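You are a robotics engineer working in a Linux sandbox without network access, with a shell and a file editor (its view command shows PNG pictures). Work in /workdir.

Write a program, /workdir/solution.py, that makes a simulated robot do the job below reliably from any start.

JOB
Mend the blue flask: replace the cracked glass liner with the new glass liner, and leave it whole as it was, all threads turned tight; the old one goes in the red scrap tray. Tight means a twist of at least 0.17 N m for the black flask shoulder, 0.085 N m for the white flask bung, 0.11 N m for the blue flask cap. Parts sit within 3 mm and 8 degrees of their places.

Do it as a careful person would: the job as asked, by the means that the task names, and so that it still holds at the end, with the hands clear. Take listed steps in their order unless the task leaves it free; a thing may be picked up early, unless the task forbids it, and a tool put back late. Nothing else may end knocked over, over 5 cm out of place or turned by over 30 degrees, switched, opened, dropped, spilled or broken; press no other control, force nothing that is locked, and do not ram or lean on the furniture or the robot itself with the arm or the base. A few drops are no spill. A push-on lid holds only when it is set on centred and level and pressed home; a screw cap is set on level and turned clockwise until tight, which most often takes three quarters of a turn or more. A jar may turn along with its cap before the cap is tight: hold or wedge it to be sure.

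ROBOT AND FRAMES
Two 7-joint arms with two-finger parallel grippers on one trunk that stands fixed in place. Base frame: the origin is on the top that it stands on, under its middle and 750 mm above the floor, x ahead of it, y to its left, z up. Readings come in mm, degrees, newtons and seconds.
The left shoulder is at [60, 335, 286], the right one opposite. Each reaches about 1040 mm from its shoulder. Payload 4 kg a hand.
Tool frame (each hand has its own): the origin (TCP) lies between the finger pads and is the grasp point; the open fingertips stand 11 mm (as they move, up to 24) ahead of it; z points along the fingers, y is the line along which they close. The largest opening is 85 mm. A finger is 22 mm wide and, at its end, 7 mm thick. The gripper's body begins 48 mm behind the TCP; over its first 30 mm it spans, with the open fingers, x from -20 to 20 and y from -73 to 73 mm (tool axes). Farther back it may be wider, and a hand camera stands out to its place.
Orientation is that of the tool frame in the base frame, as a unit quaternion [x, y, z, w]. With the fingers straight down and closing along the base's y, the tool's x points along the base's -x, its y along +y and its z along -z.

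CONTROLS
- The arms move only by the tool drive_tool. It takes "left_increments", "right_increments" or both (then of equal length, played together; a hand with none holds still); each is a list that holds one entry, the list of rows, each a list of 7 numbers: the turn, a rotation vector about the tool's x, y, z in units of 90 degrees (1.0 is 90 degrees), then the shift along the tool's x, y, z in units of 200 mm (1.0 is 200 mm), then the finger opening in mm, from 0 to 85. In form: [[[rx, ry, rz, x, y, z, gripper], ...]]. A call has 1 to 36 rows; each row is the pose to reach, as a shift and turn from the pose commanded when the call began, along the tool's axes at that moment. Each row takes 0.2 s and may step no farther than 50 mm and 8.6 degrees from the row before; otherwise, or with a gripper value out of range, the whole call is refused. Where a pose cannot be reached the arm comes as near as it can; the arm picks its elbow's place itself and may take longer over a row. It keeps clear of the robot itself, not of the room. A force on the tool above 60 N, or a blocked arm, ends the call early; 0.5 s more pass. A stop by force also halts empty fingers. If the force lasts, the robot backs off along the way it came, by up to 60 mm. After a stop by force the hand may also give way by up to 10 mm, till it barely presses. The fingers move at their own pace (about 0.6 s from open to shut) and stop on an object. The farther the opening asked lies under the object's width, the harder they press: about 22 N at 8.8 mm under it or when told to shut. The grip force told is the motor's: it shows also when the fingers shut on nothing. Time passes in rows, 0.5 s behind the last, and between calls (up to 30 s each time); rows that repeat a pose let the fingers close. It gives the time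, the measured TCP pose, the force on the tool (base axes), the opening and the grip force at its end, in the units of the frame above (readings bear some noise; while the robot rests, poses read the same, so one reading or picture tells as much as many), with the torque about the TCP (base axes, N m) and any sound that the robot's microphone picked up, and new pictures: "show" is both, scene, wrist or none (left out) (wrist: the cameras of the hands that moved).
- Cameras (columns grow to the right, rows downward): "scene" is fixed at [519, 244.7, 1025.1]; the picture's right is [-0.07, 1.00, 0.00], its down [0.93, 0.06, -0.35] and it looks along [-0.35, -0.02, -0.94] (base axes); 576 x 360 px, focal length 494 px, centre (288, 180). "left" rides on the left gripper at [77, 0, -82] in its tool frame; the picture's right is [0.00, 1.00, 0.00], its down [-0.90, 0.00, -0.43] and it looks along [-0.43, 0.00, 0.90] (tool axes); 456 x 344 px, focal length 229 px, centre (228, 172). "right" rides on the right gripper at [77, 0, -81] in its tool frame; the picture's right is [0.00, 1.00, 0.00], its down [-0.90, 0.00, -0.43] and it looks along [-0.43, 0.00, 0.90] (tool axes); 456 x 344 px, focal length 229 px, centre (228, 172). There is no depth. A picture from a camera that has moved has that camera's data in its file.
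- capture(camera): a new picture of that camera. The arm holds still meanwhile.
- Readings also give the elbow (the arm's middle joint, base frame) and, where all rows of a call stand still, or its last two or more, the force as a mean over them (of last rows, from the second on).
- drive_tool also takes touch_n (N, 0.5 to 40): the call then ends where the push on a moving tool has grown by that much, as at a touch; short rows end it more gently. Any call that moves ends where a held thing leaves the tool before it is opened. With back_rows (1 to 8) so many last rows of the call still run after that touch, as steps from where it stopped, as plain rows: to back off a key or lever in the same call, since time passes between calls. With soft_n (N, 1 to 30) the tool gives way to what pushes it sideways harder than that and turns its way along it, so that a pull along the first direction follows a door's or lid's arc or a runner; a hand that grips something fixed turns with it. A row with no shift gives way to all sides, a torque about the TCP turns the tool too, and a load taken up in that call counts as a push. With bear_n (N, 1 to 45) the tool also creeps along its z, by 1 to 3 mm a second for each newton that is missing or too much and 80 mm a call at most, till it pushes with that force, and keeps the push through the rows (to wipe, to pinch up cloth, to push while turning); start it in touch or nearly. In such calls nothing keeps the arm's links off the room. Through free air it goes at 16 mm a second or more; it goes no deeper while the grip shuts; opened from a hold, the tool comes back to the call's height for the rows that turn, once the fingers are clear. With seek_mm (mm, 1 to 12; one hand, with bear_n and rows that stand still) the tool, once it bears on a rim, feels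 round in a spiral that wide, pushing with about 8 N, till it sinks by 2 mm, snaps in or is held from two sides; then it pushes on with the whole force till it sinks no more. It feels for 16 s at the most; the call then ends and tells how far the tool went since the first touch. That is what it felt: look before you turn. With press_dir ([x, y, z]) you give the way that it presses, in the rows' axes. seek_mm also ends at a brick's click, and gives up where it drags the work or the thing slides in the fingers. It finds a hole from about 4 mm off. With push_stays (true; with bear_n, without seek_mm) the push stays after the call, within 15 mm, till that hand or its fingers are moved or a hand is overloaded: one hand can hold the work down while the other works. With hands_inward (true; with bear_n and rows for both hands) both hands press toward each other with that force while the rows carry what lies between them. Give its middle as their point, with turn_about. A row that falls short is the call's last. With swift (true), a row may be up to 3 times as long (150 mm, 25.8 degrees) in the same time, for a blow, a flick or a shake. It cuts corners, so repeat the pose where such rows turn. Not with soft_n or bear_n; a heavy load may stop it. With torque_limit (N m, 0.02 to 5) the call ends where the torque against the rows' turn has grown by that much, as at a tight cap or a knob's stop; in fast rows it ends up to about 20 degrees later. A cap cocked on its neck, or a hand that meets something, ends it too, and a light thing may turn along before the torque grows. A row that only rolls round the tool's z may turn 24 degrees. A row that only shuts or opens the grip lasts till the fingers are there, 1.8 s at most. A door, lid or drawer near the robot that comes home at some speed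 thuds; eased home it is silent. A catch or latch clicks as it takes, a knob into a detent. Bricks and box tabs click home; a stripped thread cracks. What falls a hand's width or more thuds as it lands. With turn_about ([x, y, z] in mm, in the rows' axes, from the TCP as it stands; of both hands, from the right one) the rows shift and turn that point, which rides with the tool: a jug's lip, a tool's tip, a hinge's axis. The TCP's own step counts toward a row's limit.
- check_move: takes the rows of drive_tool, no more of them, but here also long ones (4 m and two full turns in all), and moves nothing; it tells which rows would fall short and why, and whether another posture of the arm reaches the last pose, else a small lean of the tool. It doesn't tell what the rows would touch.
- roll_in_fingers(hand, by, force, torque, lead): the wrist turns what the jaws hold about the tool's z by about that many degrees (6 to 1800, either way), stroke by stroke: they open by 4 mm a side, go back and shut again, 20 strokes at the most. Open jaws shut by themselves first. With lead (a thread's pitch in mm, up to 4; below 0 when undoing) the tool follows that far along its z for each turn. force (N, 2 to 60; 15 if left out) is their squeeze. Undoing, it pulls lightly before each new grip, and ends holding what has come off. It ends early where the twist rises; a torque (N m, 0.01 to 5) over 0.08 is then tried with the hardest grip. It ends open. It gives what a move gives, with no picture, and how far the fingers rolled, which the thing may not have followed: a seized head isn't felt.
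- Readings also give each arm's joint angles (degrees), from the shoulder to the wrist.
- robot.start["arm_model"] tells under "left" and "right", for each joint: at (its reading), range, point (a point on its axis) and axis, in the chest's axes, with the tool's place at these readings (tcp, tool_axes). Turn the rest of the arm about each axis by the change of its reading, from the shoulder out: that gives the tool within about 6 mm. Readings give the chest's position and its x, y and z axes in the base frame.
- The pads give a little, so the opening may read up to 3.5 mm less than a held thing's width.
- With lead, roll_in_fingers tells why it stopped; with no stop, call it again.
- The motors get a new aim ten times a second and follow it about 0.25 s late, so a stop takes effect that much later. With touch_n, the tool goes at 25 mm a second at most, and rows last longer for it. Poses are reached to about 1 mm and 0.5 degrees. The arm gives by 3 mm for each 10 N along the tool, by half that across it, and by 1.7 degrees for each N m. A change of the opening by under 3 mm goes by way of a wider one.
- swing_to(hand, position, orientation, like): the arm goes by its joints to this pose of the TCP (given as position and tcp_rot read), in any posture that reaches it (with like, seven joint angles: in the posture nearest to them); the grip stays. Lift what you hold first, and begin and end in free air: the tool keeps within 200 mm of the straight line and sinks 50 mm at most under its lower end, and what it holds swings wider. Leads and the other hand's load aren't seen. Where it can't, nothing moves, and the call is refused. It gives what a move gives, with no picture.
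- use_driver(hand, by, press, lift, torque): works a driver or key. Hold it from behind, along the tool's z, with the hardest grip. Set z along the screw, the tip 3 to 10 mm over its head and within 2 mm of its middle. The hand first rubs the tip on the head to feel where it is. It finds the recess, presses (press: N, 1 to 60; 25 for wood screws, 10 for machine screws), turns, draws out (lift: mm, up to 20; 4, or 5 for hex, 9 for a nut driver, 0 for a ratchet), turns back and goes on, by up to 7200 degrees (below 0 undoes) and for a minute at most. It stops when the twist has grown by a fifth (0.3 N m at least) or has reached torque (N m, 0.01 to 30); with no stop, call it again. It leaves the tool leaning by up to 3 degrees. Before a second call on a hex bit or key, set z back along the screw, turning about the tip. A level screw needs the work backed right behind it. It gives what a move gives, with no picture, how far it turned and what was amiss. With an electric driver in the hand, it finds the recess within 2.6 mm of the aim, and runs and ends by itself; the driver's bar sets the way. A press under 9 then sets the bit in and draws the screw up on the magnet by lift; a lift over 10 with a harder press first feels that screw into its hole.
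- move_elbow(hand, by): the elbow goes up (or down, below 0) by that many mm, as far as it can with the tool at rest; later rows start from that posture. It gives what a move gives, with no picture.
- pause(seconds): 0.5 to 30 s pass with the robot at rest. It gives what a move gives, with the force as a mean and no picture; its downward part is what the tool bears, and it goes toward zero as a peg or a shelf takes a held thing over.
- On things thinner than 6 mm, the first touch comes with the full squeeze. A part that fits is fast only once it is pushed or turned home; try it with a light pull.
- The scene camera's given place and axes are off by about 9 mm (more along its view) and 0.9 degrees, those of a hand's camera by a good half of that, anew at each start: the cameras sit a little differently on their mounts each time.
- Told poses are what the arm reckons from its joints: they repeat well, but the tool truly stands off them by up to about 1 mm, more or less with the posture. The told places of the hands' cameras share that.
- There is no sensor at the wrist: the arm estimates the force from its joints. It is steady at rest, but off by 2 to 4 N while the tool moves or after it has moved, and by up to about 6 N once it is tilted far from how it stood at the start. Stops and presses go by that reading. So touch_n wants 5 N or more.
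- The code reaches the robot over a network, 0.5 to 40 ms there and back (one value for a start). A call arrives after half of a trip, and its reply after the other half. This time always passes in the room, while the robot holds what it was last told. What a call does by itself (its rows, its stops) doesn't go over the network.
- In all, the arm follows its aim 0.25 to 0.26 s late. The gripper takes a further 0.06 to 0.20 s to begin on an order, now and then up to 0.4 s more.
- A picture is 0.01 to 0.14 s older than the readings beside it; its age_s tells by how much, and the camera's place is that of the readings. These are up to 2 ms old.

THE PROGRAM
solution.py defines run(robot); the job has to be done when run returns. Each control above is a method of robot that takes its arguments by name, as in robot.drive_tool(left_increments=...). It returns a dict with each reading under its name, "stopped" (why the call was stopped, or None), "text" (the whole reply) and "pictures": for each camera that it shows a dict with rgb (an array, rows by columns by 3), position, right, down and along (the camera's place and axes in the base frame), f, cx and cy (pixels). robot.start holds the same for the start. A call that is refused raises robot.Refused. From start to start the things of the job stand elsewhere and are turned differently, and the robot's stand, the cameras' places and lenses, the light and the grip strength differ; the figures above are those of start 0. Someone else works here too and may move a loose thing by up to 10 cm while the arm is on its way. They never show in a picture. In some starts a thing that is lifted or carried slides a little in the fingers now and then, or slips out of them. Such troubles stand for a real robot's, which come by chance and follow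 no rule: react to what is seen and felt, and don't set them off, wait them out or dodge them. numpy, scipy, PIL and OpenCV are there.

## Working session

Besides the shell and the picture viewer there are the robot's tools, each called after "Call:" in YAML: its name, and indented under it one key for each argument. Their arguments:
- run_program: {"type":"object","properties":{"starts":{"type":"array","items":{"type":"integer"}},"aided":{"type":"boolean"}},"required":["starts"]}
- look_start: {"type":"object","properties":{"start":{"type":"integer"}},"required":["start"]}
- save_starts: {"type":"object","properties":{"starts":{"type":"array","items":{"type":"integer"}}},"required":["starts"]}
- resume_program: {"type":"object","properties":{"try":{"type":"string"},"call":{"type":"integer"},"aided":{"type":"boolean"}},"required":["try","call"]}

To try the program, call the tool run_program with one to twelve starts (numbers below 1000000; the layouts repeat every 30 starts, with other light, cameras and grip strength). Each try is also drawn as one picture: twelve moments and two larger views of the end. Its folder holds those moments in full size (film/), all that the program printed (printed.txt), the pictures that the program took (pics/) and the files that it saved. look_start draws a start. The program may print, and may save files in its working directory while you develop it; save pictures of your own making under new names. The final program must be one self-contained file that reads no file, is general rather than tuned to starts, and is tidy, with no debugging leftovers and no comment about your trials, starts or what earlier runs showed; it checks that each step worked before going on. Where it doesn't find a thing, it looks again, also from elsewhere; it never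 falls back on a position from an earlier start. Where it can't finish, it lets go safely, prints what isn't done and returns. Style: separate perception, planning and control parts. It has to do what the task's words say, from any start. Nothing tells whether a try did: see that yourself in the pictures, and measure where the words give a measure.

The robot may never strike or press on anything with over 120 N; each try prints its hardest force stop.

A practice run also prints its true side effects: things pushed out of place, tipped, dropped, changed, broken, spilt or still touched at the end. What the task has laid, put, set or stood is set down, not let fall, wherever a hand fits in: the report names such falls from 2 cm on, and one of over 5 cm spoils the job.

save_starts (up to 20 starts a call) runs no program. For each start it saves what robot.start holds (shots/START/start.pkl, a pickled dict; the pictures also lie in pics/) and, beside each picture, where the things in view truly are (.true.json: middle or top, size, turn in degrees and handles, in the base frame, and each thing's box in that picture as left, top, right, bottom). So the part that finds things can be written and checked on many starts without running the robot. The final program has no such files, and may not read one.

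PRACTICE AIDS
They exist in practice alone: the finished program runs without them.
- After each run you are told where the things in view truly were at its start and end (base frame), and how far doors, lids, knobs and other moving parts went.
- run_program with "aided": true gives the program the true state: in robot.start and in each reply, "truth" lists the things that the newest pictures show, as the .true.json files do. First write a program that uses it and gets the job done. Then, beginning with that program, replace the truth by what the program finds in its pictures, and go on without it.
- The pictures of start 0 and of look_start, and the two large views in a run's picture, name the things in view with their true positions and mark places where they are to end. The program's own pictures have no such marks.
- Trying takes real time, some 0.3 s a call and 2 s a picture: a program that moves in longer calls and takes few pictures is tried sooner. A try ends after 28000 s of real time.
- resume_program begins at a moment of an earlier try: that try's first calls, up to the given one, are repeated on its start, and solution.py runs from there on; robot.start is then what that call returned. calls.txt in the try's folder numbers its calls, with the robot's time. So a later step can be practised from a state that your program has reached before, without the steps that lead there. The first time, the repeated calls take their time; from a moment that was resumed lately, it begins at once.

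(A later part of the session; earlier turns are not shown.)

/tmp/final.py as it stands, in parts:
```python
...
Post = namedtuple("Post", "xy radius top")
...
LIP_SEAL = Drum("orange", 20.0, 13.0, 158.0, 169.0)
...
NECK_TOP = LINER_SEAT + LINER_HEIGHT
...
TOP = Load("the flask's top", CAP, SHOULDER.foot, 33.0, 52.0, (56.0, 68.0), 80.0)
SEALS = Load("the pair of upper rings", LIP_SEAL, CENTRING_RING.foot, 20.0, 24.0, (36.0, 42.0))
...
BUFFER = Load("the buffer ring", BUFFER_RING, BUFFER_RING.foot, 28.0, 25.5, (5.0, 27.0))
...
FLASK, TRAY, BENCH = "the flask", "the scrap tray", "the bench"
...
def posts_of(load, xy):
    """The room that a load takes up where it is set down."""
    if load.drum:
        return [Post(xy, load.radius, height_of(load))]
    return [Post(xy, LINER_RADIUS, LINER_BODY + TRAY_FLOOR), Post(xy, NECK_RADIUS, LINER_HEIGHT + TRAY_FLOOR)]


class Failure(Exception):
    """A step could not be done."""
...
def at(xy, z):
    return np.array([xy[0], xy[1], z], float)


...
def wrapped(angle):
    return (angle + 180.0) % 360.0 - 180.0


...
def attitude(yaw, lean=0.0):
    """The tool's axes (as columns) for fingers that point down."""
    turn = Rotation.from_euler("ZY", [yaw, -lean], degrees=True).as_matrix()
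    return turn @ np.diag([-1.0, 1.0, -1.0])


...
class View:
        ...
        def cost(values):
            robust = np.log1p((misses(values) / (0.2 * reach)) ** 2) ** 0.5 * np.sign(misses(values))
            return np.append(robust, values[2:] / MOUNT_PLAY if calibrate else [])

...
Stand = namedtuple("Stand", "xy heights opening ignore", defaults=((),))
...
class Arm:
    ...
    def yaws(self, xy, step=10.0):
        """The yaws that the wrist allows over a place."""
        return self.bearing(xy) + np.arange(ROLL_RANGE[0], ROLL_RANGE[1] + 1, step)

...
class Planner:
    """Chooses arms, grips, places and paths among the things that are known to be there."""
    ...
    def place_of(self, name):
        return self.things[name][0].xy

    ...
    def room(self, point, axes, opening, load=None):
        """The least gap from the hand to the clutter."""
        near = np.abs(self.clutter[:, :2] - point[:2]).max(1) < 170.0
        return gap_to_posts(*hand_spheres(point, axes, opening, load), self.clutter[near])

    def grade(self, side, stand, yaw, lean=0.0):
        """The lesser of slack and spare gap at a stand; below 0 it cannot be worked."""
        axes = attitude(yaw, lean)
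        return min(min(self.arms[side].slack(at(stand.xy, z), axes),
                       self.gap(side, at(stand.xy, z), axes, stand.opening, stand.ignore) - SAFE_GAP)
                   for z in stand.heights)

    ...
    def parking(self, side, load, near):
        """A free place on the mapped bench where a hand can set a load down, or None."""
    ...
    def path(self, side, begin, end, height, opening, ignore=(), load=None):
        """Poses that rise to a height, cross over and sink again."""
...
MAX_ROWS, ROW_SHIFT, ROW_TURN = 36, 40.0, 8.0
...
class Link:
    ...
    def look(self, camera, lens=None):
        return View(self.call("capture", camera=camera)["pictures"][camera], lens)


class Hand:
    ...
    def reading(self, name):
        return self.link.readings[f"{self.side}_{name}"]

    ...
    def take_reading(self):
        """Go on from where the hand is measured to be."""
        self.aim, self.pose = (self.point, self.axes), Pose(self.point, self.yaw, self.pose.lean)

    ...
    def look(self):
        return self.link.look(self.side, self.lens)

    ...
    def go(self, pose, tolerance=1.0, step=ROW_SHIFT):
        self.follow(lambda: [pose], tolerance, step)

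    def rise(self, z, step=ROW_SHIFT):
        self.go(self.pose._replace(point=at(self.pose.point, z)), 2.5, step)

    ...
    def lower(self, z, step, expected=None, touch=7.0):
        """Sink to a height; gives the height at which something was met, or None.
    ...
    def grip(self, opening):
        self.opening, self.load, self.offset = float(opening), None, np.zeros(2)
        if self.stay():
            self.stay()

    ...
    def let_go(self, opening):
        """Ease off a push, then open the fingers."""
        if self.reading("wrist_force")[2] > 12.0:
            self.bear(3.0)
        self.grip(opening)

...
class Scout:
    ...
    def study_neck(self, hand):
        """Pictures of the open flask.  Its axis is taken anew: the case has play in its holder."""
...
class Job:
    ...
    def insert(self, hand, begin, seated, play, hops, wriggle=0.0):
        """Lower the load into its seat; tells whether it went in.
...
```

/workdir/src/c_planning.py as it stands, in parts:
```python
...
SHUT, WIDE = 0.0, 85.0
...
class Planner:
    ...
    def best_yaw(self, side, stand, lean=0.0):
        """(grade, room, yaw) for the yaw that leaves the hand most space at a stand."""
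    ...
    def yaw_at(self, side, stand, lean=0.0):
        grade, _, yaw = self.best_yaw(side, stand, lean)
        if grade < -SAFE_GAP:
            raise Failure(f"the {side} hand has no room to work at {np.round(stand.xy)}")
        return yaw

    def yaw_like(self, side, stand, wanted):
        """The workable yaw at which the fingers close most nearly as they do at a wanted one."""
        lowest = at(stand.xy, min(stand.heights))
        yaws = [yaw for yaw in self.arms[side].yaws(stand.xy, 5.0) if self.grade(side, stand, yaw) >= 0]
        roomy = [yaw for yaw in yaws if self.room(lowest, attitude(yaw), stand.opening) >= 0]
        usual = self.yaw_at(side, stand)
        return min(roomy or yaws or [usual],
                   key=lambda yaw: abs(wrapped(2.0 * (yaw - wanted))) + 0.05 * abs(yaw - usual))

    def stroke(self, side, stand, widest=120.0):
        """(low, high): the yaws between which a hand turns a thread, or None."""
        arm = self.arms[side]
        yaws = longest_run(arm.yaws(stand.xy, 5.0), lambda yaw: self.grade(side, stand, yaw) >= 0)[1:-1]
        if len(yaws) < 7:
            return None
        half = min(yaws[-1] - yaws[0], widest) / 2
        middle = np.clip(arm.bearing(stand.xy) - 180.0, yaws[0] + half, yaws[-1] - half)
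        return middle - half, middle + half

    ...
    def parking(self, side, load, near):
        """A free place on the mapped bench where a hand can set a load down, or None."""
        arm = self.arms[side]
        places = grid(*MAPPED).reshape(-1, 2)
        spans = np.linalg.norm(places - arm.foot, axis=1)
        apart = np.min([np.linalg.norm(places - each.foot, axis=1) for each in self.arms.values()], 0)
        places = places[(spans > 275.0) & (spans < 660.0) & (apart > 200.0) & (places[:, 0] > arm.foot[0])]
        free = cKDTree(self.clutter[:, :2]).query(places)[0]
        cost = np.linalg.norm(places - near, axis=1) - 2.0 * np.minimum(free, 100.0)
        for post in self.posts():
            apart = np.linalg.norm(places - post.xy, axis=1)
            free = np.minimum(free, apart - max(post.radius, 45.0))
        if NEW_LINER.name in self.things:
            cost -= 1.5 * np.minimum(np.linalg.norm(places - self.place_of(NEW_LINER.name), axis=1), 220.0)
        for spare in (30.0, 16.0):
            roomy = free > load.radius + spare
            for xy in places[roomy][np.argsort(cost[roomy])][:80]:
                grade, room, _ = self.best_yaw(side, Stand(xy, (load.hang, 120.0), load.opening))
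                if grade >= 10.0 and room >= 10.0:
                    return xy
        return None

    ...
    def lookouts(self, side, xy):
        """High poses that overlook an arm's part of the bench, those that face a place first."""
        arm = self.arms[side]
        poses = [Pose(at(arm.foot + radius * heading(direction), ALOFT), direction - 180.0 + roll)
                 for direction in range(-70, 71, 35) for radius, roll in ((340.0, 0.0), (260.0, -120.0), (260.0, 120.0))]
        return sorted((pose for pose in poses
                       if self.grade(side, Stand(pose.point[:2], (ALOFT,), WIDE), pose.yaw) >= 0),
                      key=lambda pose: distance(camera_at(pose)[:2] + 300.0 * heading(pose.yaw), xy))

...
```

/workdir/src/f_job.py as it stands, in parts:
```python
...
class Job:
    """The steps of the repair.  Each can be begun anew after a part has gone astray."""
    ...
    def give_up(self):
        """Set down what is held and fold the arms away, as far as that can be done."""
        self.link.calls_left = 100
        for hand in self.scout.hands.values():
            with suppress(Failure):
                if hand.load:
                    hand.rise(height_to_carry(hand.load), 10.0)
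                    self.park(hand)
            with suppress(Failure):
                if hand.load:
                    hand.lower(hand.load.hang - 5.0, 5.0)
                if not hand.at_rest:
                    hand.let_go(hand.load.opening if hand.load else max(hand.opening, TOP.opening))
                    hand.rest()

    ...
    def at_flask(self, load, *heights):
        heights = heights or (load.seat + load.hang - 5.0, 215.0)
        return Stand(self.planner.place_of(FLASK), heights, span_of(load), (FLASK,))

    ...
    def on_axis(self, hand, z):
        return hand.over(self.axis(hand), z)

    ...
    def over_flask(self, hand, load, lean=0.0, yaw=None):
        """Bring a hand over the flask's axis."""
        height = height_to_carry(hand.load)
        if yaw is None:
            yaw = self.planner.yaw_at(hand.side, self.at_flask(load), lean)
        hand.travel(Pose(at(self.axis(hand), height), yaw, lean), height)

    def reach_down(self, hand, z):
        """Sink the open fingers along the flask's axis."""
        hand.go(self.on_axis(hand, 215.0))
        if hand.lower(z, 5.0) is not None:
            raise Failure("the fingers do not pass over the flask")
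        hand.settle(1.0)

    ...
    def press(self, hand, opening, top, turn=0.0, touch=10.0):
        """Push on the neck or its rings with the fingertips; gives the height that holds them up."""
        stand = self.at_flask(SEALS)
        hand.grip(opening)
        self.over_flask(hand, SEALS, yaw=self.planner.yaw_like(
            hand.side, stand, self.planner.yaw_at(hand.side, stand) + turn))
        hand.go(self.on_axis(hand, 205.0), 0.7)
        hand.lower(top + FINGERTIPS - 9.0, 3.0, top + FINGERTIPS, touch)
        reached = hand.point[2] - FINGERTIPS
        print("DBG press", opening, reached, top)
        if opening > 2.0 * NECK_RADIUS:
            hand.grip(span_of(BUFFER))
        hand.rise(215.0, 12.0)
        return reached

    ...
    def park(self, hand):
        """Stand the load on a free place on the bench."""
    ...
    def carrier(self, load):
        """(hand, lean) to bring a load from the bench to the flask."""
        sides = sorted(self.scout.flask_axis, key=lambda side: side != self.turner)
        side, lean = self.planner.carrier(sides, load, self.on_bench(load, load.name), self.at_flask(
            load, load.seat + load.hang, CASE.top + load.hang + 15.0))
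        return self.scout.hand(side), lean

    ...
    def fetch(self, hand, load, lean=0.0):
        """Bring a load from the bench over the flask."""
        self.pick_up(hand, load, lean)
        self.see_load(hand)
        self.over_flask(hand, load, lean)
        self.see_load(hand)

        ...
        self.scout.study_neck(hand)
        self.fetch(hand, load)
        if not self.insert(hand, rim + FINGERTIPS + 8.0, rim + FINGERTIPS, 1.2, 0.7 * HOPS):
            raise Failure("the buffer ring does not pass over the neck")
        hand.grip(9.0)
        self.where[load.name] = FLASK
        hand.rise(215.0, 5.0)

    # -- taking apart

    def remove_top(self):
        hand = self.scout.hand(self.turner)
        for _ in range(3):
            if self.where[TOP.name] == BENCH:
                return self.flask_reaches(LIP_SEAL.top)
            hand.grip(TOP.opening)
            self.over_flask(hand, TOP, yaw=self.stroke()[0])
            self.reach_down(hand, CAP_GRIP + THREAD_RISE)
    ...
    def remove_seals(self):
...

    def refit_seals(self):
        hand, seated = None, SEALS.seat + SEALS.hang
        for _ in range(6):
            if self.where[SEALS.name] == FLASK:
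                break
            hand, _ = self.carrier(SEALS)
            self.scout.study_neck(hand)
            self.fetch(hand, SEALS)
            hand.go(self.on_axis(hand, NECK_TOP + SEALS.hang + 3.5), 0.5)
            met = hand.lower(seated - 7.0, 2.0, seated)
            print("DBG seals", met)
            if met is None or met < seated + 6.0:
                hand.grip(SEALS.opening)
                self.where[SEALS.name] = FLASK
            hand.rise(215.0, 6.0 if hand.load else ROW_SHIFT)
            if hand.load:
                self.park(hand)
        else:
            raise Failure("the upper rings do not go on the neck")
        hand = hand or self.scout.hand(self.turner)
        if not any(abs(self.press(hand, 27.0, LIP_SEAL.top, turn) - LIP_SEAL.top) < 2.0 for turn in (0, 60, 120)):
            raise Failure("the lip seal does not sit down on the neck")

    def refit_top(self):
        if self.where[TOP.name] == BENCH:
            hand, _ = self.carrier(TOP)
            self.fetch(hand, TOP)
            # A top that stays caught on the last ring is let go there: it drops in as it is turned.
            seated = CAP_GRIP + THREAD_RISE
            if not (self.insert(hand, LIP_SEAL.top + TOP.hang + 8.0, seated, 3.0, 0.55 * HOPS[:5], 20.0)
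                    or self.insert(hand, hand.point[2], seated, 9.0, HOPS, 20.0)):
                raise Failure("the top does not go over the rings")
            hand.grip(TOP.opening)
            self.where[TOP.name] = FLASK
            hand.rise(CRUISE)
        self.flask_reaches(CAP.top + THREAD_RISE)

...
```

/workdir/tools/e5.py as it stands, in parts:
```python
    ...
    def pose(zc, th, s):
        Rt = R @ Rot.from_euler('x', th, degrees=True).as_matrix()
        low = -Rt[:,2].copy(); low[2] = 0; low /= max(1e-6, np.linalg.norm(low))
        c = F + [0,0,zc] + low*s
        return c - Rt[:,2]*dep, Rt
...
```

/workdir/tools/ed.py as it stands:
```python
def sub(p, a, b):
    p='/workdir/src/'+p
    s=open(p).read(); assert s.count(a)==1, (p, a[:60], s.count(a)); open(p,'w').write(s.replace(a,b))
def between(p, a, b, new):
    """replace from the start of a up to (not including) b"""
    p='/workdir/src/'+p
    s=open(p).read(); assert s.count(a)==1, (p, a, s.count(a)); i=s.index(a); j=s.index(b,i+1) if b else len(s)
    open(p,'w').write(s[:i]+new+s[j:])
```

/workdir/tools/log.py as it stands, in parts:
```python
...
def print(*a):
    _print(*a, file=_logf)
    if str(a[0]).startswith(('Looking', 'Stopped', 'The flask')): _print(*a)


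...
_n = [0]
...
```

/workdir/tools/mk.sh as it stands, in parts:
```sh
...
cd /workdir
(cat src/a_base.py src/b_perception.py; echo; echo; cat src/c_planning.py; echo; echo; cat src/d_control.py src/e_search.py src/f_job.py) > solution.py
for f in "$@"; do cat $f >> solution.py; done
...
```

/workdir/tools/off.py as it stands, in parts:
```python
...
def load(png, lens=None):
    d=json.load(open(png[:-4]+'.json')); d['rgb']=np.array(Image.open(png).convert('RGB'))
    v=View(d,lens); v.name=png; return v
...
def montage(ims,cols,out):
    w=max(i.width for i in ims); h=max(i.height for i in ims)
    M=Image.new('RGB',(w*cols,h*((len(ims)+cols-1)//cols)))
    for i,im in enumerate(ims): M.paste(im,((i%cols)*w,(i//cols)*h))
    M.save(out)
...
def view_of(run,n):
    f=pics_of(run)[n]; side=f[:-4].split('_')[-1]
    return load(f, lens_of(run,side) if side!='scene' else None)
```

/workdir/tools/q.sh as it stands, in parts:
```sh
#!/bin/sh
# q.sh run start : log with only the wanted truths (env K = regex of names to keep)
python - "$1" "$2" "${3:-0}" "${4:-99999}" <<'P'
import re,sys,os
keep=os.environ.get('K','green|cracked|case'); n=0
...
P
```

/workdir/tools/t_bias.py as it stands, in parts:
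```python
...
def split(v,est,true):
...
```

```bash
cd /workdir; cat tools/mkres.py; cat tools/off.py; tools/q.sh 067 107 225 326 | grep -v look | grep "t10\|t7\|DBG" | cut -c1-150
```

```text
"""mkres.py RUN START STEP : solution that goes on from a saved step; prints the call to resume from"""
import sys,pickle,base64,zlib,subprocess
run,start,k=sys.argv[1:4]
raw=open(f'/workdir/runs/{run}_start{start}/state{k}.pkl','rb').read()
subprocess.run(['/workdir/tools/mk.sh','tools/log.py'])
open('/workdir/solution.py','a').write(f'''
import base64 as _b, zlib as _z
_st = _pk.loads(_z.decompress(_b.b64decode({base64.b64encode(zlib.compress(raw))!r})))
FIRST = {k}; _n[0] = _st['call']
_init = Job.__init__
def _resumed(job, robot):
    _init(job, robot)
    job.planner.things = {{n: [Post(*p) for p in g] for n, g in _st['things'].items()}}
    job.planner.clutter = _st['clutter'].astype(float); job.scout.flask_axis = _st['axis']; vars(job).update(_st['job'])
    job.scout.map_clutter = lambda: None; job.scout.overview = [None]
    for s, d in _st['hands'].items():
        h = job.scout.hands[s]; h.lens.error, h.opening, h.at_rest, h.aim, h.pose = d['err'], d['opening'], d['at_rest'], d['aim'], Pose(*d['pose'])
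Job.__init__ = _resumed
''' + (open(sys.argv[4]).read() if len(sys.argv)>4 else ''))
print('resume at call', pickle.loads(raw)['call'])
"""offline helpers"""
import json,glob,pickle,re,sys,os
import numpy as np
from PIL import Image, ImageDraw
exec(''.join(open(f'/workdir/src/{n}').read() for n in ('a_base.py','b_perception.py','c_planning.py')))
def load(png, lens=None):
    d=json.load(open(png[:-4]+'.json')); d['rgb']=np.array(Image.open(png).convert('RGB'))
    v=View(d,lens); v.name=png; return v
def truth(s):
    T={}
    for f in glob.glob(f'/workdir/shots/{s%30}/pics/*.true.json'):
        for t in json.load(open(f))['things']: T[t['name']]=t
    return T
def txy(s,key):
    for n,t in truth(s).items():
        if key in n: return np.array(t.get('centre',t.get('top'))[:2])
def overlay(view, pts, scale=3, colour=(255,255,0), im=None):
    im=im or Image.fromarray(view.rgb.astype(np.uint8)).resize((view.rgb.shape[1]*scale,view.rgb.shape[0]*scale),Image.BICUBIC)
    d=ImageDraw.Draw(im)
    for u,v in (np.asarray(pts)+.5)*scale:
        if np.isfinite(u): d.ellipse((u-1,v-1,u+1,v+1),fill=colour)
    return im
def montage(ims,cols,out):
    w=max(i.width for i in ims); h=max(i.height for i in ims)
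    M=Image.new('RGB',(w*cols,h*((len(ims)+cols-1)//cols)))
    for i,im in enumerate(ims): M.paste(im,((i%cols)*w,(i//cols)*h))
    M.save(out)
def pics_of(run):
    looks=[int(l.split()[0][1:]) for l in open(f'{run}/log.txt') if re.match(r'#\d+ look',l)]
    files=[f for f in sorted(glob.glob(f'{run}/pics/[0-9]*.png')) if not os.path.basename(f).startswith('000')]
    return dict(zip(looks,files))
def lens_of(run,side):
    L=Lens()
    if os.path.exists(f'{run}/state1.pkl'): L.error=pickle.load(open(f'{run}/state1.pkl','rb'))['hands'][side]['err']
    return L
def view_of(run,n):
    f=pics_of(run)[n]; side=f[:-4].split('_')[-1]
    return load(f, lens_of(run,side) if side!='scene' else None)
#226 [500.3] r n=6 t7 p=[174.0,347.9,190.7] yaw=-119 F=[-0.5,0.0,0.3] w=15.2 e=[164,33,472] TOUCH
DBG insert [0. 0.] 190.7 190.0
DBG neck [173.73714237 348.20822991]
DBG perch 0.87 Perch(middle=array([173.73714237,348.20822991,161.5 ]),,toward=0.0)
#240 [530.5] r n=15 t10 p=[173.0,349.0,184.3] yaw=-119 F=[-1.2,-0.1,-0.7] w=36.0 e=[163,33,472] TOUCH
#242 [533.1] r n=11 t10 p=[174.2,348.1,183.0] yaw=-119 F=[-0.7,-1.7,0.2] w=37.2 e=[164,32,474] TOUCH
DBG press 36.5 159.5 148.0
DBG neck [174.83313473 348.25714369]
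DBG perch 0.87 Perch(middle=array([174.83313473,348.25714369,161.5 ]),,toward=0.0)
#255 [563.0] r n=15 t10 p=[174.8,348.0,183.9] yaw=-120 F=[-1.0,0.0,1.5] w=36.0 e=[159,34,470] TOUCH
#257 [566.2] r n=13 t10 p=[175.0,348.3,183.5] yaw=-119 F=[-1.4,0.0,1.2] w=36.0 e=[160,34,471] TOUCH
DBG press 36.5 160.0 148.0
DBG neck [174.70994759 348.22019795]
DBG perch 0.85 Perch(middle=array([174.70994759,348.22019795,161.5 ]),,toward=0.0)
#271 [597.0] r n=15 t10 p=[174.9,349.4,183.2] yaw=-120 F=[-0.7,-0.5,1.7] w=36.0 e=[159,34,472] TOUCH
#273 [600.1] r n=13 t10 p=[174.5,348.2,182.9] yaw=-119 F=[-0.9,-0.2,2.0] w=36.0 e=[156,36,470] TOUCH
DBG press 36.5 159.4 148.0
DBG neck [174.64029587 348.18399035]
DBG perch 0.83 Perch(middle=array([174.64029587,348.18399035,161.5 ]),,toward=0.0)
#287 [630.9] r n=15 t10 p=[175.4,348.4,182.3] yaw=-119 F=[-0.4,-0.4,2.3] w=36.0 e=[160,33,473] TOUCH
#289 [634.1] r n=12 t10 p=[173.9,348.4,181.7] yaw=-120 F=[-0.3,0.3,0.9] w=36.3 e=[156,33,475] TOUCH
DBG press 36.5 158.2 148.0
DBG neck [174.37697534 347.96494457]
DBG perch 0.86 Perch(middle=array([174.37697534,347.96494457,157. ]),,toward=0.0)
#302 [664.3] r n=15 t10 p=[174.4,348.3,181.5] yaw=-120 F=[-0.2,-0.3,0.8] w=36.3 e=[157,35,472] TOUCH
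#304 [667.7] r n=12 t10 p=[174.6,347.8,180.7] yaw=-120 F=[0.9,-1.2,0.9] w=36.3 e=[155,38,466] TOUCH
DBG press 36.5 157.2 148.0
DBG neck [174.20199188 348.19127866]
DBG perch 0.9 Perch(middle=array([174.20199188,348.19127866,157. ]),,toward=0.0)
#317 [698.1] r n=15 t10 p=[174.5,347.6,169.8] yaw=-120 F=[-1.3,-0.4,1.1] w=36.3 e=[157,32,474] TOUCH
DBG press 36.5 146.3 148.0
DBG neck [174.30795274 348.31886843]
DBG perch 0.86 Perch(middle=array([174.30795274,348.31886843,143.5 ]),,toward=0.0)
```

```bash
cd /workdir; W=150 tools/q.sh 067 104 180 212; echo; W=150 tools/q.sh 067 109 180 204 ; echo;  W=150 tools/q.sh 067 105 188 250 | grep "t7\|DBG"
```

```text
#180 [434.0] r n=9 t7 p=[177.3,-99.2,190.3] yaw=-117 F=[0.1,-2.8,2.1] w=15.6 e=[83,-317,706] TOUCH
DBG press 15.5 166.8 166.0
#181 [435.3] r n=4 p=[177.3,-98.4,215.5] yaw=-117 F=[1.5,-0.9,0.2] w=15.6 e=[69,-329,707]
#182 [436.4] r n=1 p=[177.3,-98.4,215.4] yaw=-117 F=[1.6,-1.3,0.2] w=55.7 e=[69,-329,707]
#183 [442.3] r n=27 p=[177.5,-98.2,234.5] yaw=13 F=[0.3,-1.8,-0.6] w=55.7 e=[59,-339,706]
#184 look right
#185 [448.3] r n=27 p=[177.4,-98.6,234.6] yaw=-117 F=[0.0,-1.4,0.3] w=55.7 e=[58,-340,707]
#186 look right
#187 [454.3] r n=27 p=[177.7,-98.4,234.5] yaw=-247 F=[-0.5,-1.8,-0.3] w=55.7 e=[59,-337,706]
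#188 look right
DBG neck [177.57977722 -97.59897064]
#189 [455.2] r n=1 p=[177.7,-98.3,234.4] yaw=-247 F=[-0.1,-1.5,-0.4] w=55.7 e=[59,-337,706]
#190 [462.0] r n=31 p=[397.9,-467.8,236.3] yaw=-82 F=[1.5,-0.8,2.3] w=55.7 e=[154,-336,696]
#191 [462.9] r n=2 p=[397.9,-467.8,236.4] yaw=-82 F=[1.4,-0.7,2.2] w=55.7 e=[154,-336,696]
#192 look right
#193 [464.7] r n=6 p=[399.5,-469.0,55.2] yaw=-82 F=[2.3,-1.2,0.2] w=55.7 e=[286,-365,638]
#194 look right
DBG hover the buffer ring [ 390.1 -471.9] None
#195 [466.1] r n=1 p=[399.5,-468.9,55.3] yaw=-82 F=[2.0,-0.8,0.7] w=2.4 e=[286,-365,638]
#196 [467.0] r n=2 p=[390.4,-472.2,45.4] yaw=-82 F=[1.1,-1.7,1.1] w=2.4 e=[289,-374,636]
#197 [468.1] r n=3 t7 p=[390.1,-472.2,30.4] yaw=-82 F=[0.1,-1.5,1.4] w=2.4 e=[300,-382,628]
#198 [469.1] r n=2 p=[390.0,-472.5,29.5] yaw=-82 F=[0.1,-1.3,1.1] w=2.4 e=[299,-383,626]
#199 [470.0] r n=1 p=[390.3,-472.3,29.5] yaw=-82 F=[0.5,-0.4,0.2] w=15.6 e=[301,-382,626]
#200 [471.3] r n=4 p=[390.7,-472.2,59.5] yaw=-82 F=[0.5,-2.6,-0.6] w=15.6 e=[277,-370,644]
#201 [473.0] r n=6 p=[389.6,-471.9,235.5] yaw=-82 F=[0.5,-1.6,-1.5] w=15.6 e=[150,-334,697]
#202 look right
Looking again: the buffer ring is not on the fingers.
#203 [474.0] r n=1 p=[389.7,-471.9,235.4] yaw=-82 F=[1.1,-1.5,-1.0] w=2.9 e=[150,-334,697]
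#204 [474.9] r n=2 p=[389.7,-471.9,235.4] yaw=-82 F=[1.1,-1.1,-0.7] w=2.9 e=[150,-333,696]
#205 [476.0] r n=1 p=[390.5,-471.2,236.1] yaw=-82 F=[0.3,-1.7,-0.4] w=56.3 e=[150,-334,696]
#206 [480.7] r n=21 p=[389.3,-471.5,330.3] yaw=-73 F=[0.9,-2.6,0.3] w=56.3 e=[112,-335,703]
#207 look right
#208 [486.7] r n=27 p=[389.4,-471.6,330.5] yaw=-203 F=[-0.4,-0.7,0.6] w=56.3 e=[117,-324,703]
#209 look right
#210 [492.7] r n=27 p=[389.5,-471.8,330.8] yaw=27 F=[1.0,-1.7,-0.7] w=56.3 e=[127,-307,700]
#211 look right
STEP 6 put the buffer ring back after call 211
#212 [494.2] r n=1 p=[389.7,-471.6,331.1] yaw=27 F=[0.9,-1.9,-0.7] w=14.7 e=[127,-307,700]

#180 [414.0] l n=1 p=[175.3,-199.9,235.5] yaw=-128 F=[-0.5,-0.2,-0.5] w=55.4 e=[90,91,631]
#181 [421.0] l n=32 p=[356.9,39.5,235.5] yaw=62 F=[-1.2,0.1,-0.4] w=55.4 e=[193,270,681]
#182 [422.1] l n=3 p=[363.5,47.4,235.3] yaw=57 F=[-0.9,0.2,0.2] w=55.4 e=[195,274,681]
#183 [423.0] l n=2 p=[363.4,47.3,235.3] yaw=57 F=[-0.8,0.3,0.3] w=55.4 e=[195,274,681]
#184 look left
#185 [424.9] l n=6 p=[362.0,48.0,53.9] yaw=57 F=[0.1,0.9,-0.7] w=55.4 e=[282,208,621]
#186 look left
DBG hover the buffer ring [360.2 57.8] None
#187 [426.1] l n=1 p=[362.1,48.1,54.1] yaw=57 F=[-0.2,0.8,-0.5] w=2.6 e=[282,208,621]
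#188 [427.0] l n=2 p=[361.7,57.1,43.8] yaw=57 F=[-0.1,0.0,0.3] w=2.6 e=[287,208,618]
#189 [427.9] l n=2 p=[360.1,58.3,43.9] yaw=57 F=[-0.4,-0.6,-0.1] w=2.6 e=[288,209,619]
#190 [429.1] l n=3 t7 p=[360.5,57.8,29.1] yaw=57 F=[-1.5,-0.1,1.1] w=2.6 e=[295,202,610]
#191 [430.0] l n=1 p=[360.5,57.8,29.0] yaw=57 F=[-1.4,-0.2,0.9] w=15.8 e=[295,202,610]
#192 [431.3] l n=4 p=[360.0,57.9,59.3] yaw=57 F=[-0.9,-0.7,-0.7] w=15.5 e=[277,216,628]
#193 [433.1] l n=6 p=[360.8,58.7,235.4] yaw=57 F=[-1.5,1.7,0.9] w=15.8 e=[190,283,683]
#194 look left
Looking again: the buffer ring is not on the fingers.
#195 [434.1] l n=1 p=[360.5,58.7,235.2] yaw=57 F=[-1.2,1.6,1.0] w=3.6 e=[190,283,683]
#196 [435.0] l n=2 p=[360.5,58.7,235.3] yaw=57 F=[-1.3,1.6,0.9] w=3.6 e=[190,283,683]
#197 [436.1] l n=1 p=[360.5,58.7,235.2] yaw=57 F=[-1.5,1.5,0.8] w=56.4 e=[190,283,683]
#198 [440.9] l n=21 p=[362.0,59.9,330.2] yaw=8 F=[-1.3,1.1,0.9] w=56.4 e=[173,307,691]
#199 look left
#200 [446.9] l n=27 p=[361.6,59.8,330.6] yaw=-222 F=[0.0,-1.0,-0.7] w=56.4 e=[148,285,695]
#201 look left
#202 [452.9] l n=27 p=[361.5,59.5,330.2] yaw=-92 F=[-0.4,0.6,1.0] w=56.4 e=[132,267,696]
#203 look left
STEP 6 put the buffer ring back after call 203
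#204 [454.4] l n=1 p=[361.5,59.5,330.0] yaw=-92 F=[-0.4,0.5,0.8] w=15.5 e=[132,267,696]

DBG neck [176.02043979 -97.33786854]
DBG hover the buffer ring [ 401.1 -398.8] None
#199 [443.8] r n=3 t7 p=[401.1,-398.2,28.1] yaw=-61 F=[-0.4,1.8,1.5] w=2.4 e=[292,-379,632]
#208 [457.4] r n=6 t7 p=[176.2,-96.4,192.8] yaw=-117 F=[-0.5,0.2,1.6] w=15.0 e=[92,-320,704] TOUCH
#210 [460.0] r n=8 t7 p=[175.6,-97.7,192.0] yaw=-117 F=[-0.5,-0.1,1.6] w=15.0 e=[87,-322,706] TOUCH
DBG insert [0. 0.] 192.0 190.5
#213 [463.5] r n=5 t7 p=[175.5,-97.6,192.0] yaw=-117 F=[0.5,-0.6,0.6] w=15.0 e=[90,-321,706] TOUCH
DBG insert [-0.9 0. ] 192.0 190.5
#216 [466.8] r n=5 t7 p=[175.5,-98.5,191.7] yaw=-117 F=[-0.4,-0.2,-0.3] w=15.0 e=[91,-320,704] TOUCH
DBG insert [-0.5 -0.8] 191.7 190.5
#219 [470.1] r n=5 t7 p=[175.8,-95.9,192.8] yaw=-117 F=[-1.1,-0.6,1.9] w=15.0 e=[93,-320,704] TOUCH
#221 [472.7] r n=8 t7 p=[175.1,-97.0,190.8] yaw=-117 F=[0.8,0.8,0.7] w=15.0 e=[90,-321,705] TOUCH
#223 [475.1] r n=7 t7 p=[175.3,-96.5,192.2] yaw=-116 F=[0.8,0.2,0.1] w=15.0 e=[91,-321,705] TOUCH
DBG insert [-0.5 0.8] 192.2 190.5
#226 [478.4] r n=5 t7 p=[177.1,-98.3,193.0] yaw=-117 F=[-0.9,1.1,1.6] w=15.0 e=[87,-323,706] TOUCH
#228 [480.9] r n=8 t7 p=[176.2,-97.9,192.3] yaw=-117 F=[-0.9,0.2,1.4] w=15.0 e=[92,-319,704] TOUCH
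DBG insert [ 0.5 -0.8] 192.3 190.5
#231 [484.3] r n=5 t7 p=[176.5,-95.7,193.1] yaw=-116 F=[-0.1,0.9,1.6] w=15.0 e=[91,-320,705] TOUCH
#233 [486.8] r n=8 t7 p=[176.8,-97.5,193.0] yaw=-117 F=[-0.1,0.6,2.3] w=15.0 e=[88,-322,706] TOUCH
DBG insert [0.5 0.8] 193.0 190.5
#236 [490.2] r n=6 t7 p=[176.9,-96.7,193.1] yaw=-117 F=[-0.9,0.3,0.6] w=15.0 e=[91,-320,705] TOUCH
#238 [492.6] r n=8 t7 p=[176.6,-97.9,193.7] yaw=-117 F=[0.0,0.6,0.0] w=15.0 e=[89,-321,705] TOUCH
DBG insert [ 0.9 -0. ] 193.7 190.5
#241 [496.2] r n=6 t7 p=[174.8,-98.5,190.6] yaw=-117 F=[-1.3,-0.1,1.9] w=15.0 e=[90,-322,705] TOUCH
DBG insert [-1.4 -0.8] 190.6 190.5
DBG neck [176.30891872 -97.46803121]
DBG perch 0.84 Perch(middle=array([176.30891872,-97.46803121,143.5 ]),,toward=0.0)
```

```bash
cd /workdir; python - <<'EOF'
import sys; sys.path.insert(0,'tools')
from off import *
ims=[]
for run,ns in (('runs/067_start104',(194,202,207)),('runs/067_start109',(186,194,199))):
    for n in ns:
        v=view_of(run,n); ims.append(Image.fromarray(v.rgb.astype(np.uint8)))
montage(ims,3,'/tmp/m.png')
EOF
```

```text
(no output)
```

View /tmp/m.png

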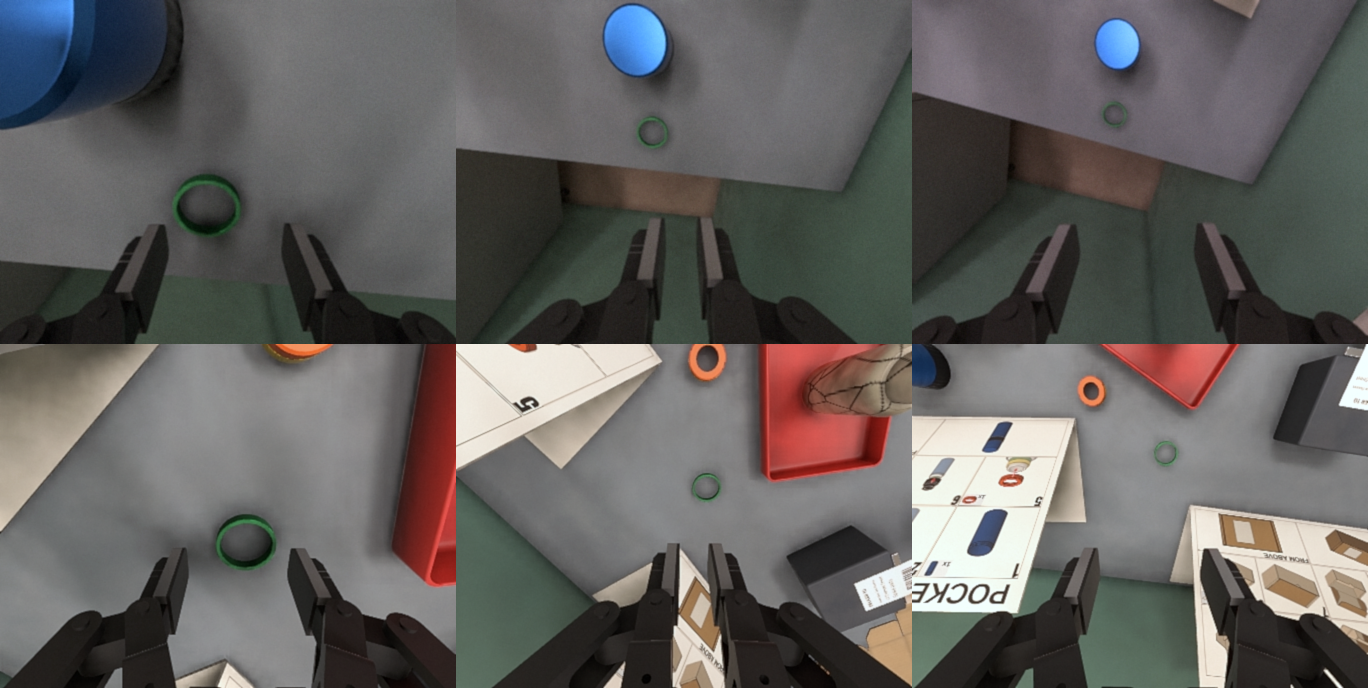

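```bash
cd /workdir; ls shots/17; python - <<'EOF'
import sys; sys.path.insert(0,'tools')
from off import *
start=pickle.load(open('shots/17/start.pkl','rb'))
st=pickle.load(open('runs/067_start107/state7.pkl','rb'))
P=Planner(start); P.things={n:[Post(*p) for p in g] for n,g in st['things'].items()}; P.clutter=st['clutter'].astype(float)
print({n:g[0].xy.round() for n,g in P.things.items()}, P.arms['right'].foot, P.arms['left'].foot)
for name,stand in (('bench',Stand(P.place_of(SEALS.name),(24,114),56,(SEALS.name,))),('flask',Stand(P.place_of(FLASK),(167,215),56,(FLASK,)))):
    print(name,[(int(y),int(P.grade('right',stand,y)),int(P.room(at(stand.xy,min(stand.heights)),attitude(y),56))) for y in P.arms['right'].yaws(stand.xy,15)])
im=Image.new('RGB',(1400,700),'white'); d=ImageDraw.Draw(im)
for x,y,r,h in P.clutter:
    c=int(230-h*0.75); d.rectangle((700-y-6,600-x-6,700-y+6,600-x+6),fill=(c,c,c))
for n,g in P.things.items():
    for p in g: x,y=p.xy; d.ellipse((700-y-p.radius,600-x-p.radius,700-y+p.radius,600-x+p.radius),outline='red')
im.save('/tmp/m.png')
EOF
```

```text
pics
start.pkl
{'the flask': array([174., 349.]), 'the scrap tray': array([227., 129.]), "the flask's top": array([314., 276.]), 'the pair of upper rings': array([326.,   0.])} [  60.  -329.9] [ 60.  330.1]
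bench [(-258, 77, -6), (-243, 75, -8), (-228, 74, -17), (-213, 75, -26), (-198, 78, -24), (-183, 73, -25), (-168, 63, -25), (-153, 57, -29), (-138, 56, -19), (-123, 60, -13), (-108, 67, -4), (-93, 57, -7), (-78, 38, -6), (-63, 26, -2), (-48, 23, 4), (-33, 31, 13), (-18, 47, 11), (-3, 66, 10)]
flask [(-229, -2, 133), (-214, 0, 129), (-199, 0, 125), (-184, 0, 123), (-169, 0, 122), (-154, 0, 123), (-139, 0, 126), (-124, 0, 129), (-109, -3, 134), (-94, -11, 139), (-79, -14, 144), (-64, -10, 139), (-49, -2, 133), (-34, -13, 129), (-19, -21, 125), (-4, -39, 123), (10, -47, 122), (25, -37, 123)]
```

View /tmp/m.png

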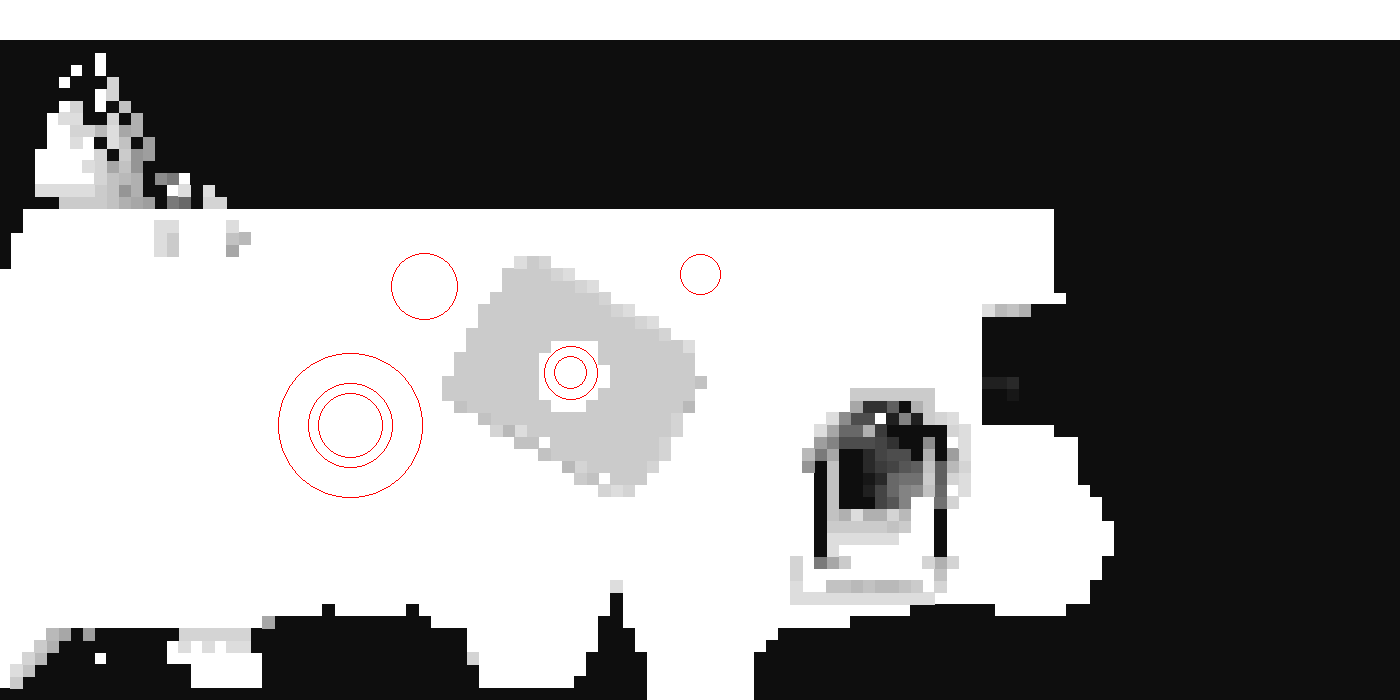

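```bash
cd /workdir; PYTHONPATH=tools python - <<'EOF'
from ed import *
P,J='src/c_planning.py','src/f_job.py'
sub(P,"yaws(stand.xy, 5.0) if self.grade(side, stand, yaw) >= 0]","yaws(stand.xy, 5.0) if self.grade(side, stand, yaw) >= -1.5]")
sub(P,'''    def stroke(self, side, stand, widest=120.0):''','''    def can_cross(self, side, stand, yaw):
        """Whether there is room for a second grip across the one at a yaw."""
        return abs(wrapped(2.0 * (self.yaw_like(side, stand, yaw + 90.0) - yaw))) > 150.0

    def stroke(self, side, stand, widest=120.0):''')
sub(P,'''        for spare in (30.0, 16.0):
            roomy = free > load.radius + spare
            for xy in places[roomy][np.argsort(cost[roomy])][:80]:
                grade, room, _ = self.best_yaw(side, Stand(xy, (load.hang, 120.0), load.opening))
                if grade >= 10.0 and room >= 10.0:
                    return xy
''','''        for spare, crosswise in ((30.0, load is SEALS), (16.0, False)):
            roomy = free > load.radius + spare
            for xy in places[roomy][np.argsort(cost[roomy])][:80]:
                stand = Stand(xy, (load.hang, 120.0), load.opening)
                grade, room, yaw = self.best_yaw(side, stand)
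                if grade >= 10.0 and room >= 10.0 and (not crosswise or self.can_cross(side, stand, yaw)):
                    return xy
''')
sub(P,'''                 for direction in range(-70, 71, 35) for radius, roll in ((340.0, 0.0), (260.0, -120.0), (260.0, 120.0))]''',
'''                 for direction in range(-70, 71, 35)
                 for radius, roll in ((340.0, 0.0), (260.0, -120.0), (260.0, 120.0))]''')
sub(J,'''                    hand.let_go(hand.load.opening if hand.load else max(hand.opening, TOP.opening))
''','''                    hand.let_go(hand.load.opening if hand.load else hand.opening or TOP.opening)
''')
sub(J,'''    def reach_down(self, hand, z):''','''    def over_neck(self, hand, opening, turn):
        """Bring the fingers over the neck, turned from their usual yaw as far as there is room."""
        stand = self.at_flask(SEALS)
        hand.grip(opening)
        self.over_flask(hand, SEALS, yaw=self.planner.yaw_like(
            hand.side, stand, self.planner.yaw_at(hand.side, stand) + turn))

    def reach_down(self, hand, z):''')
sub(J,'''        stand = self.at_flask(SEALS)
        hand.grip(opening)
        self.over_flask(hand, SEALS, yaw=self.planner.yaw_like(
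            hand.side, stand, self.planner.yaw_at(hand.side, stand) + turn))
        hand.go(self.on_axis(hand, 205.0), 0.7)
''','''        self.over_neck(hand, opening, turn)
        hand.go(self.on_axis(hand, 205.0), 0.7)
''')
sub(J,'''    # -- taking apart
''','''    # -- the upper rings on the neck

    def slip_seals_on(self, hand):
        """Lower the pair of upper rings over the neck; where it catches, stand it back on the bench."""
        seated = SEALS.seat + SEALS.hang
        self.scout.study_neck(hand)
        self.fetch(hand, SEALS)
        hand.go(self.on_axis(hand, NECK_TOP + SEALS.hang + 3.5), 0.5)
        met = hand.lower(seated - 7.0, 2.0, seated)
        print("DBG seals", met)
        if met is None or met < seated + 6.0:
            hand.grip(SEALS.opening)
            self.where[SEALS.name] = FLASK
        hand.rise(215.0, 6.0 if hand.load else ROW_SHIFT)
        if hand.load:
            self.park(hand)

    def seat_lip_seal(self, hand):
        """Push the lip seal home, and tell whether it is.  A squeeze draws a cocked one off the rim."""
        for turn in (None, 90.0, 0.0, 135.0, 45.0):
            if turn is not None:
                self.over_neck(hand, SEALS.opening + 8.0, turn)
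                self.reach_down(hand, SEALS.seat + SEALS.hang)
                hand.grip(SHUT)
                print("DBG squeeze", hand.pose.yaw, hand.reading("grip_width"))
                hand.grip(SEALS.opening)
                hand.rise(215.0, 12.0)
            if abs(self.press(hand, 27.0, LIP_SEAL.top, turn or 0.0) - LIP_SEAL.top) < 2.0:
                return True
        return False

    # -- taking apart
''')
s=open(J).read(); a=s.index("    def refit_seals(self):"); b=s.index("    def refit_top(self):")
s=s[:a]+'''    def refit_seals(self):
        for _ in range(6):
            if self.where[SEALS.name] == BENCH:
                hand, _ = self.carrier(SEALS)
                self.slip_seals_on(hand)
            else:
                hand = self.scout.hand(self.turner)
            if self.where[SEALS.name] == FLASK and self.seat_lip_seal(hand):
                return
            self.remove_seals()
        raise Failure("the upper rings do not sit down on the neck")

'''+s[b:]
open(J,'w').write(s)
EOF
cat > exp/x5.py <<'EOF'
_init2 = Job.__init__
def _again(job, robot):
    _init2(job, robot)
    job.where[SEALS.name] = FLASK; del job.planner.things[SEALS.name]
    h = job.scout.hands['right']; h.take_reading(); h.opening = 27.0; _n[0] = 369
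Job.__init__ = _again
_press = Job.press
def _press2(job, hand, *a, **k):
    hand.grip(56); hand.look()
    return _press(job, hand, *a, **k)
Job.press = _press2
EOF
python tools/mkres.py 067 107 7 exp/x5.py; sed -n 366,373p runs/067_start107/calls.txt | cut -c1-150; ls shots
```

```text
1872 solution.py
resume at call 326
366 785.6 s drive_tool
367 786.6 s drive_tool
368 788.8 s drive_tool
369 790.0 s drive_tool
370 790.7 s drive_tool
371 796.2 s drive_tool
372 797.2 s drive_tool
373 798.1 s drive_tool
0
1
10
11
12
13
14
15
16
17
18
19
2
20
21
22
23
24
25
26
27
28
29
3
4
5
6
7
8
9
Traceback (most recent call last):
  File "<stdin>", line 3, in <module>
  File "/workdir/tools/ed.py", line 3, in sub
    s=open(p).read(); assert s.count(a)==1, (p, a[:60], s.count(a)); open(p,'w').write(s.replace(a,b))
      ~~~~^^^
FileNotFoundError: [Errno 2] No such file or directory: '/workdir/src/src/c_planning.py'
```

```bash
cd /workdir; python - <<'EOF'
import sys,time; sys.path.insert(0,'tools')
from off import *
for f in sorted(glob.glob('runs/06[57]_start*/state1.pkl')):
    s=int(f.split('start')[1].split('/')[0])
    start=pickle.load(open(f'shots/{s%30}/start.pkl','rb'))
    st=pickle.load(open(f,'rb'))
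    P=Planner(start); P.things={n:[Post(*p) for p in g] for n,g in st['things'].items()}; P.clutter=st['clutter'].astype(float)
    side=st['job']['turner']; old=P.place_of(SEALS.name); oldb=P.place_of(BUFFER.name)
    del P.things[SEALS.name], P.things[BUFFER.name]
    t=time.time(); xy=P.parking(side,SEALS,P.place_of(FLASK)); t=time.time()-t
    stand=Stand(xy,(24,114),56,(SEALS.name,)); y=P.yaw_at(side,stand); y2=P.yaw_like(side,stand,y+90)
    P.things[SEALS.name]=posts_of(SEALS,xy); b=P.parking(side,BUFFER,P.place_of(FLASK))
    print(s,side,old,xy,round(t,1),int(y),int(y2),oldb,b)
EOF
```

```text
41 right [350. 108.] [ 326. -432.] 0.4 -80 -170 [ 326. -432.] None
44 right [266.  12.] [266.   0.] 0.2 -11 -126 [ 422. -444.] [ 422. -444.]
45 right [ 386. -396.] [ 386. -396.] 0.2 -241 -111 [ 314. -204.] [ 314. -204.]
46 left [ 278. -108.] [ 278. -108.] 0.0 -373 -283 [326. -12.] [326. -12.]
49 left [326.  12.] [326.  12.] 0.0 -100 -125 [362. 120.] [362. 120.]
51 left [ 278. -132.] [ 278. -132.] 0.0 -134 -224 [170. -60.] [170. -60.]
52 right [110.  72.] [110.  72.] 1.1 -177 -102 [ 314. -192.] [ 314. -192.]
53 left [170. -72.] [170. -72.] 0.0 -124 -214 [302. -24.] [302. -24.]
54 right [326. 180.] [326. 180.] 0.0 -37 -7 [230. 204.] [230. 204.]
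57 right [ 290. -144.] [ 290. -144.] 0.1 -241 -151 [326.  60.] [326.  60.]
59 left [290. -60.] [290. -60.] 0.1 -239 -329 [ 182. -132.] [ 182. -132.]
86 left [302. 648.] [302. 648.] 0.0 -57 -132 [194. 816.] [194. 816.]
100 right [302. -96.] [302. -96.] 0.0 -55 -130 [170.  48.] [170.  48.]
101 right [362. 120.] [362. 120.] 2.3 -13 6 [ 302. -120.] [ 302. -120.]
102 left [ 386. -168.] [ 386. -168.] 0.0 -236 -326 [302. -84.] [302. -84.]
103 right [ 338. -288.] [ 338. -288.] 0.0 -171 -81 [ 278. -156.] [ 278. -156.]
104 right [266.  12.] [278. -12.] 0.2 -14 -39 [ 398. -468.] [ 398. -468.]
105 right [266.  12.] [266.  12.] 0.3 -31 8 [ 398. -396.] [ 398. -396.]
106 left [ 266. -108.] [ 266. -108.] 0.0 -144 -234 [326. -24.] [326. -24.]
107 right [326.   0.] [326.   0.] 0.7 -28 1 [266. -84.] [266. -84.]
108 left [302. 648.] [302. 648.] 0.0 -57 -142 [134. 792.] [134. 792.]
109 left [278. -36.] [326.  12.] 0.0 -100 -125 [362.  48.] None
110 left [ 278. -216.] [290.  72.] 0.2 -218 -308 [278.  72.] [158.  72.]
111 left [ 278. -132.] [ 278. -132.] 0.0 -154 -244 [170. -60.] [170. -60.]
```

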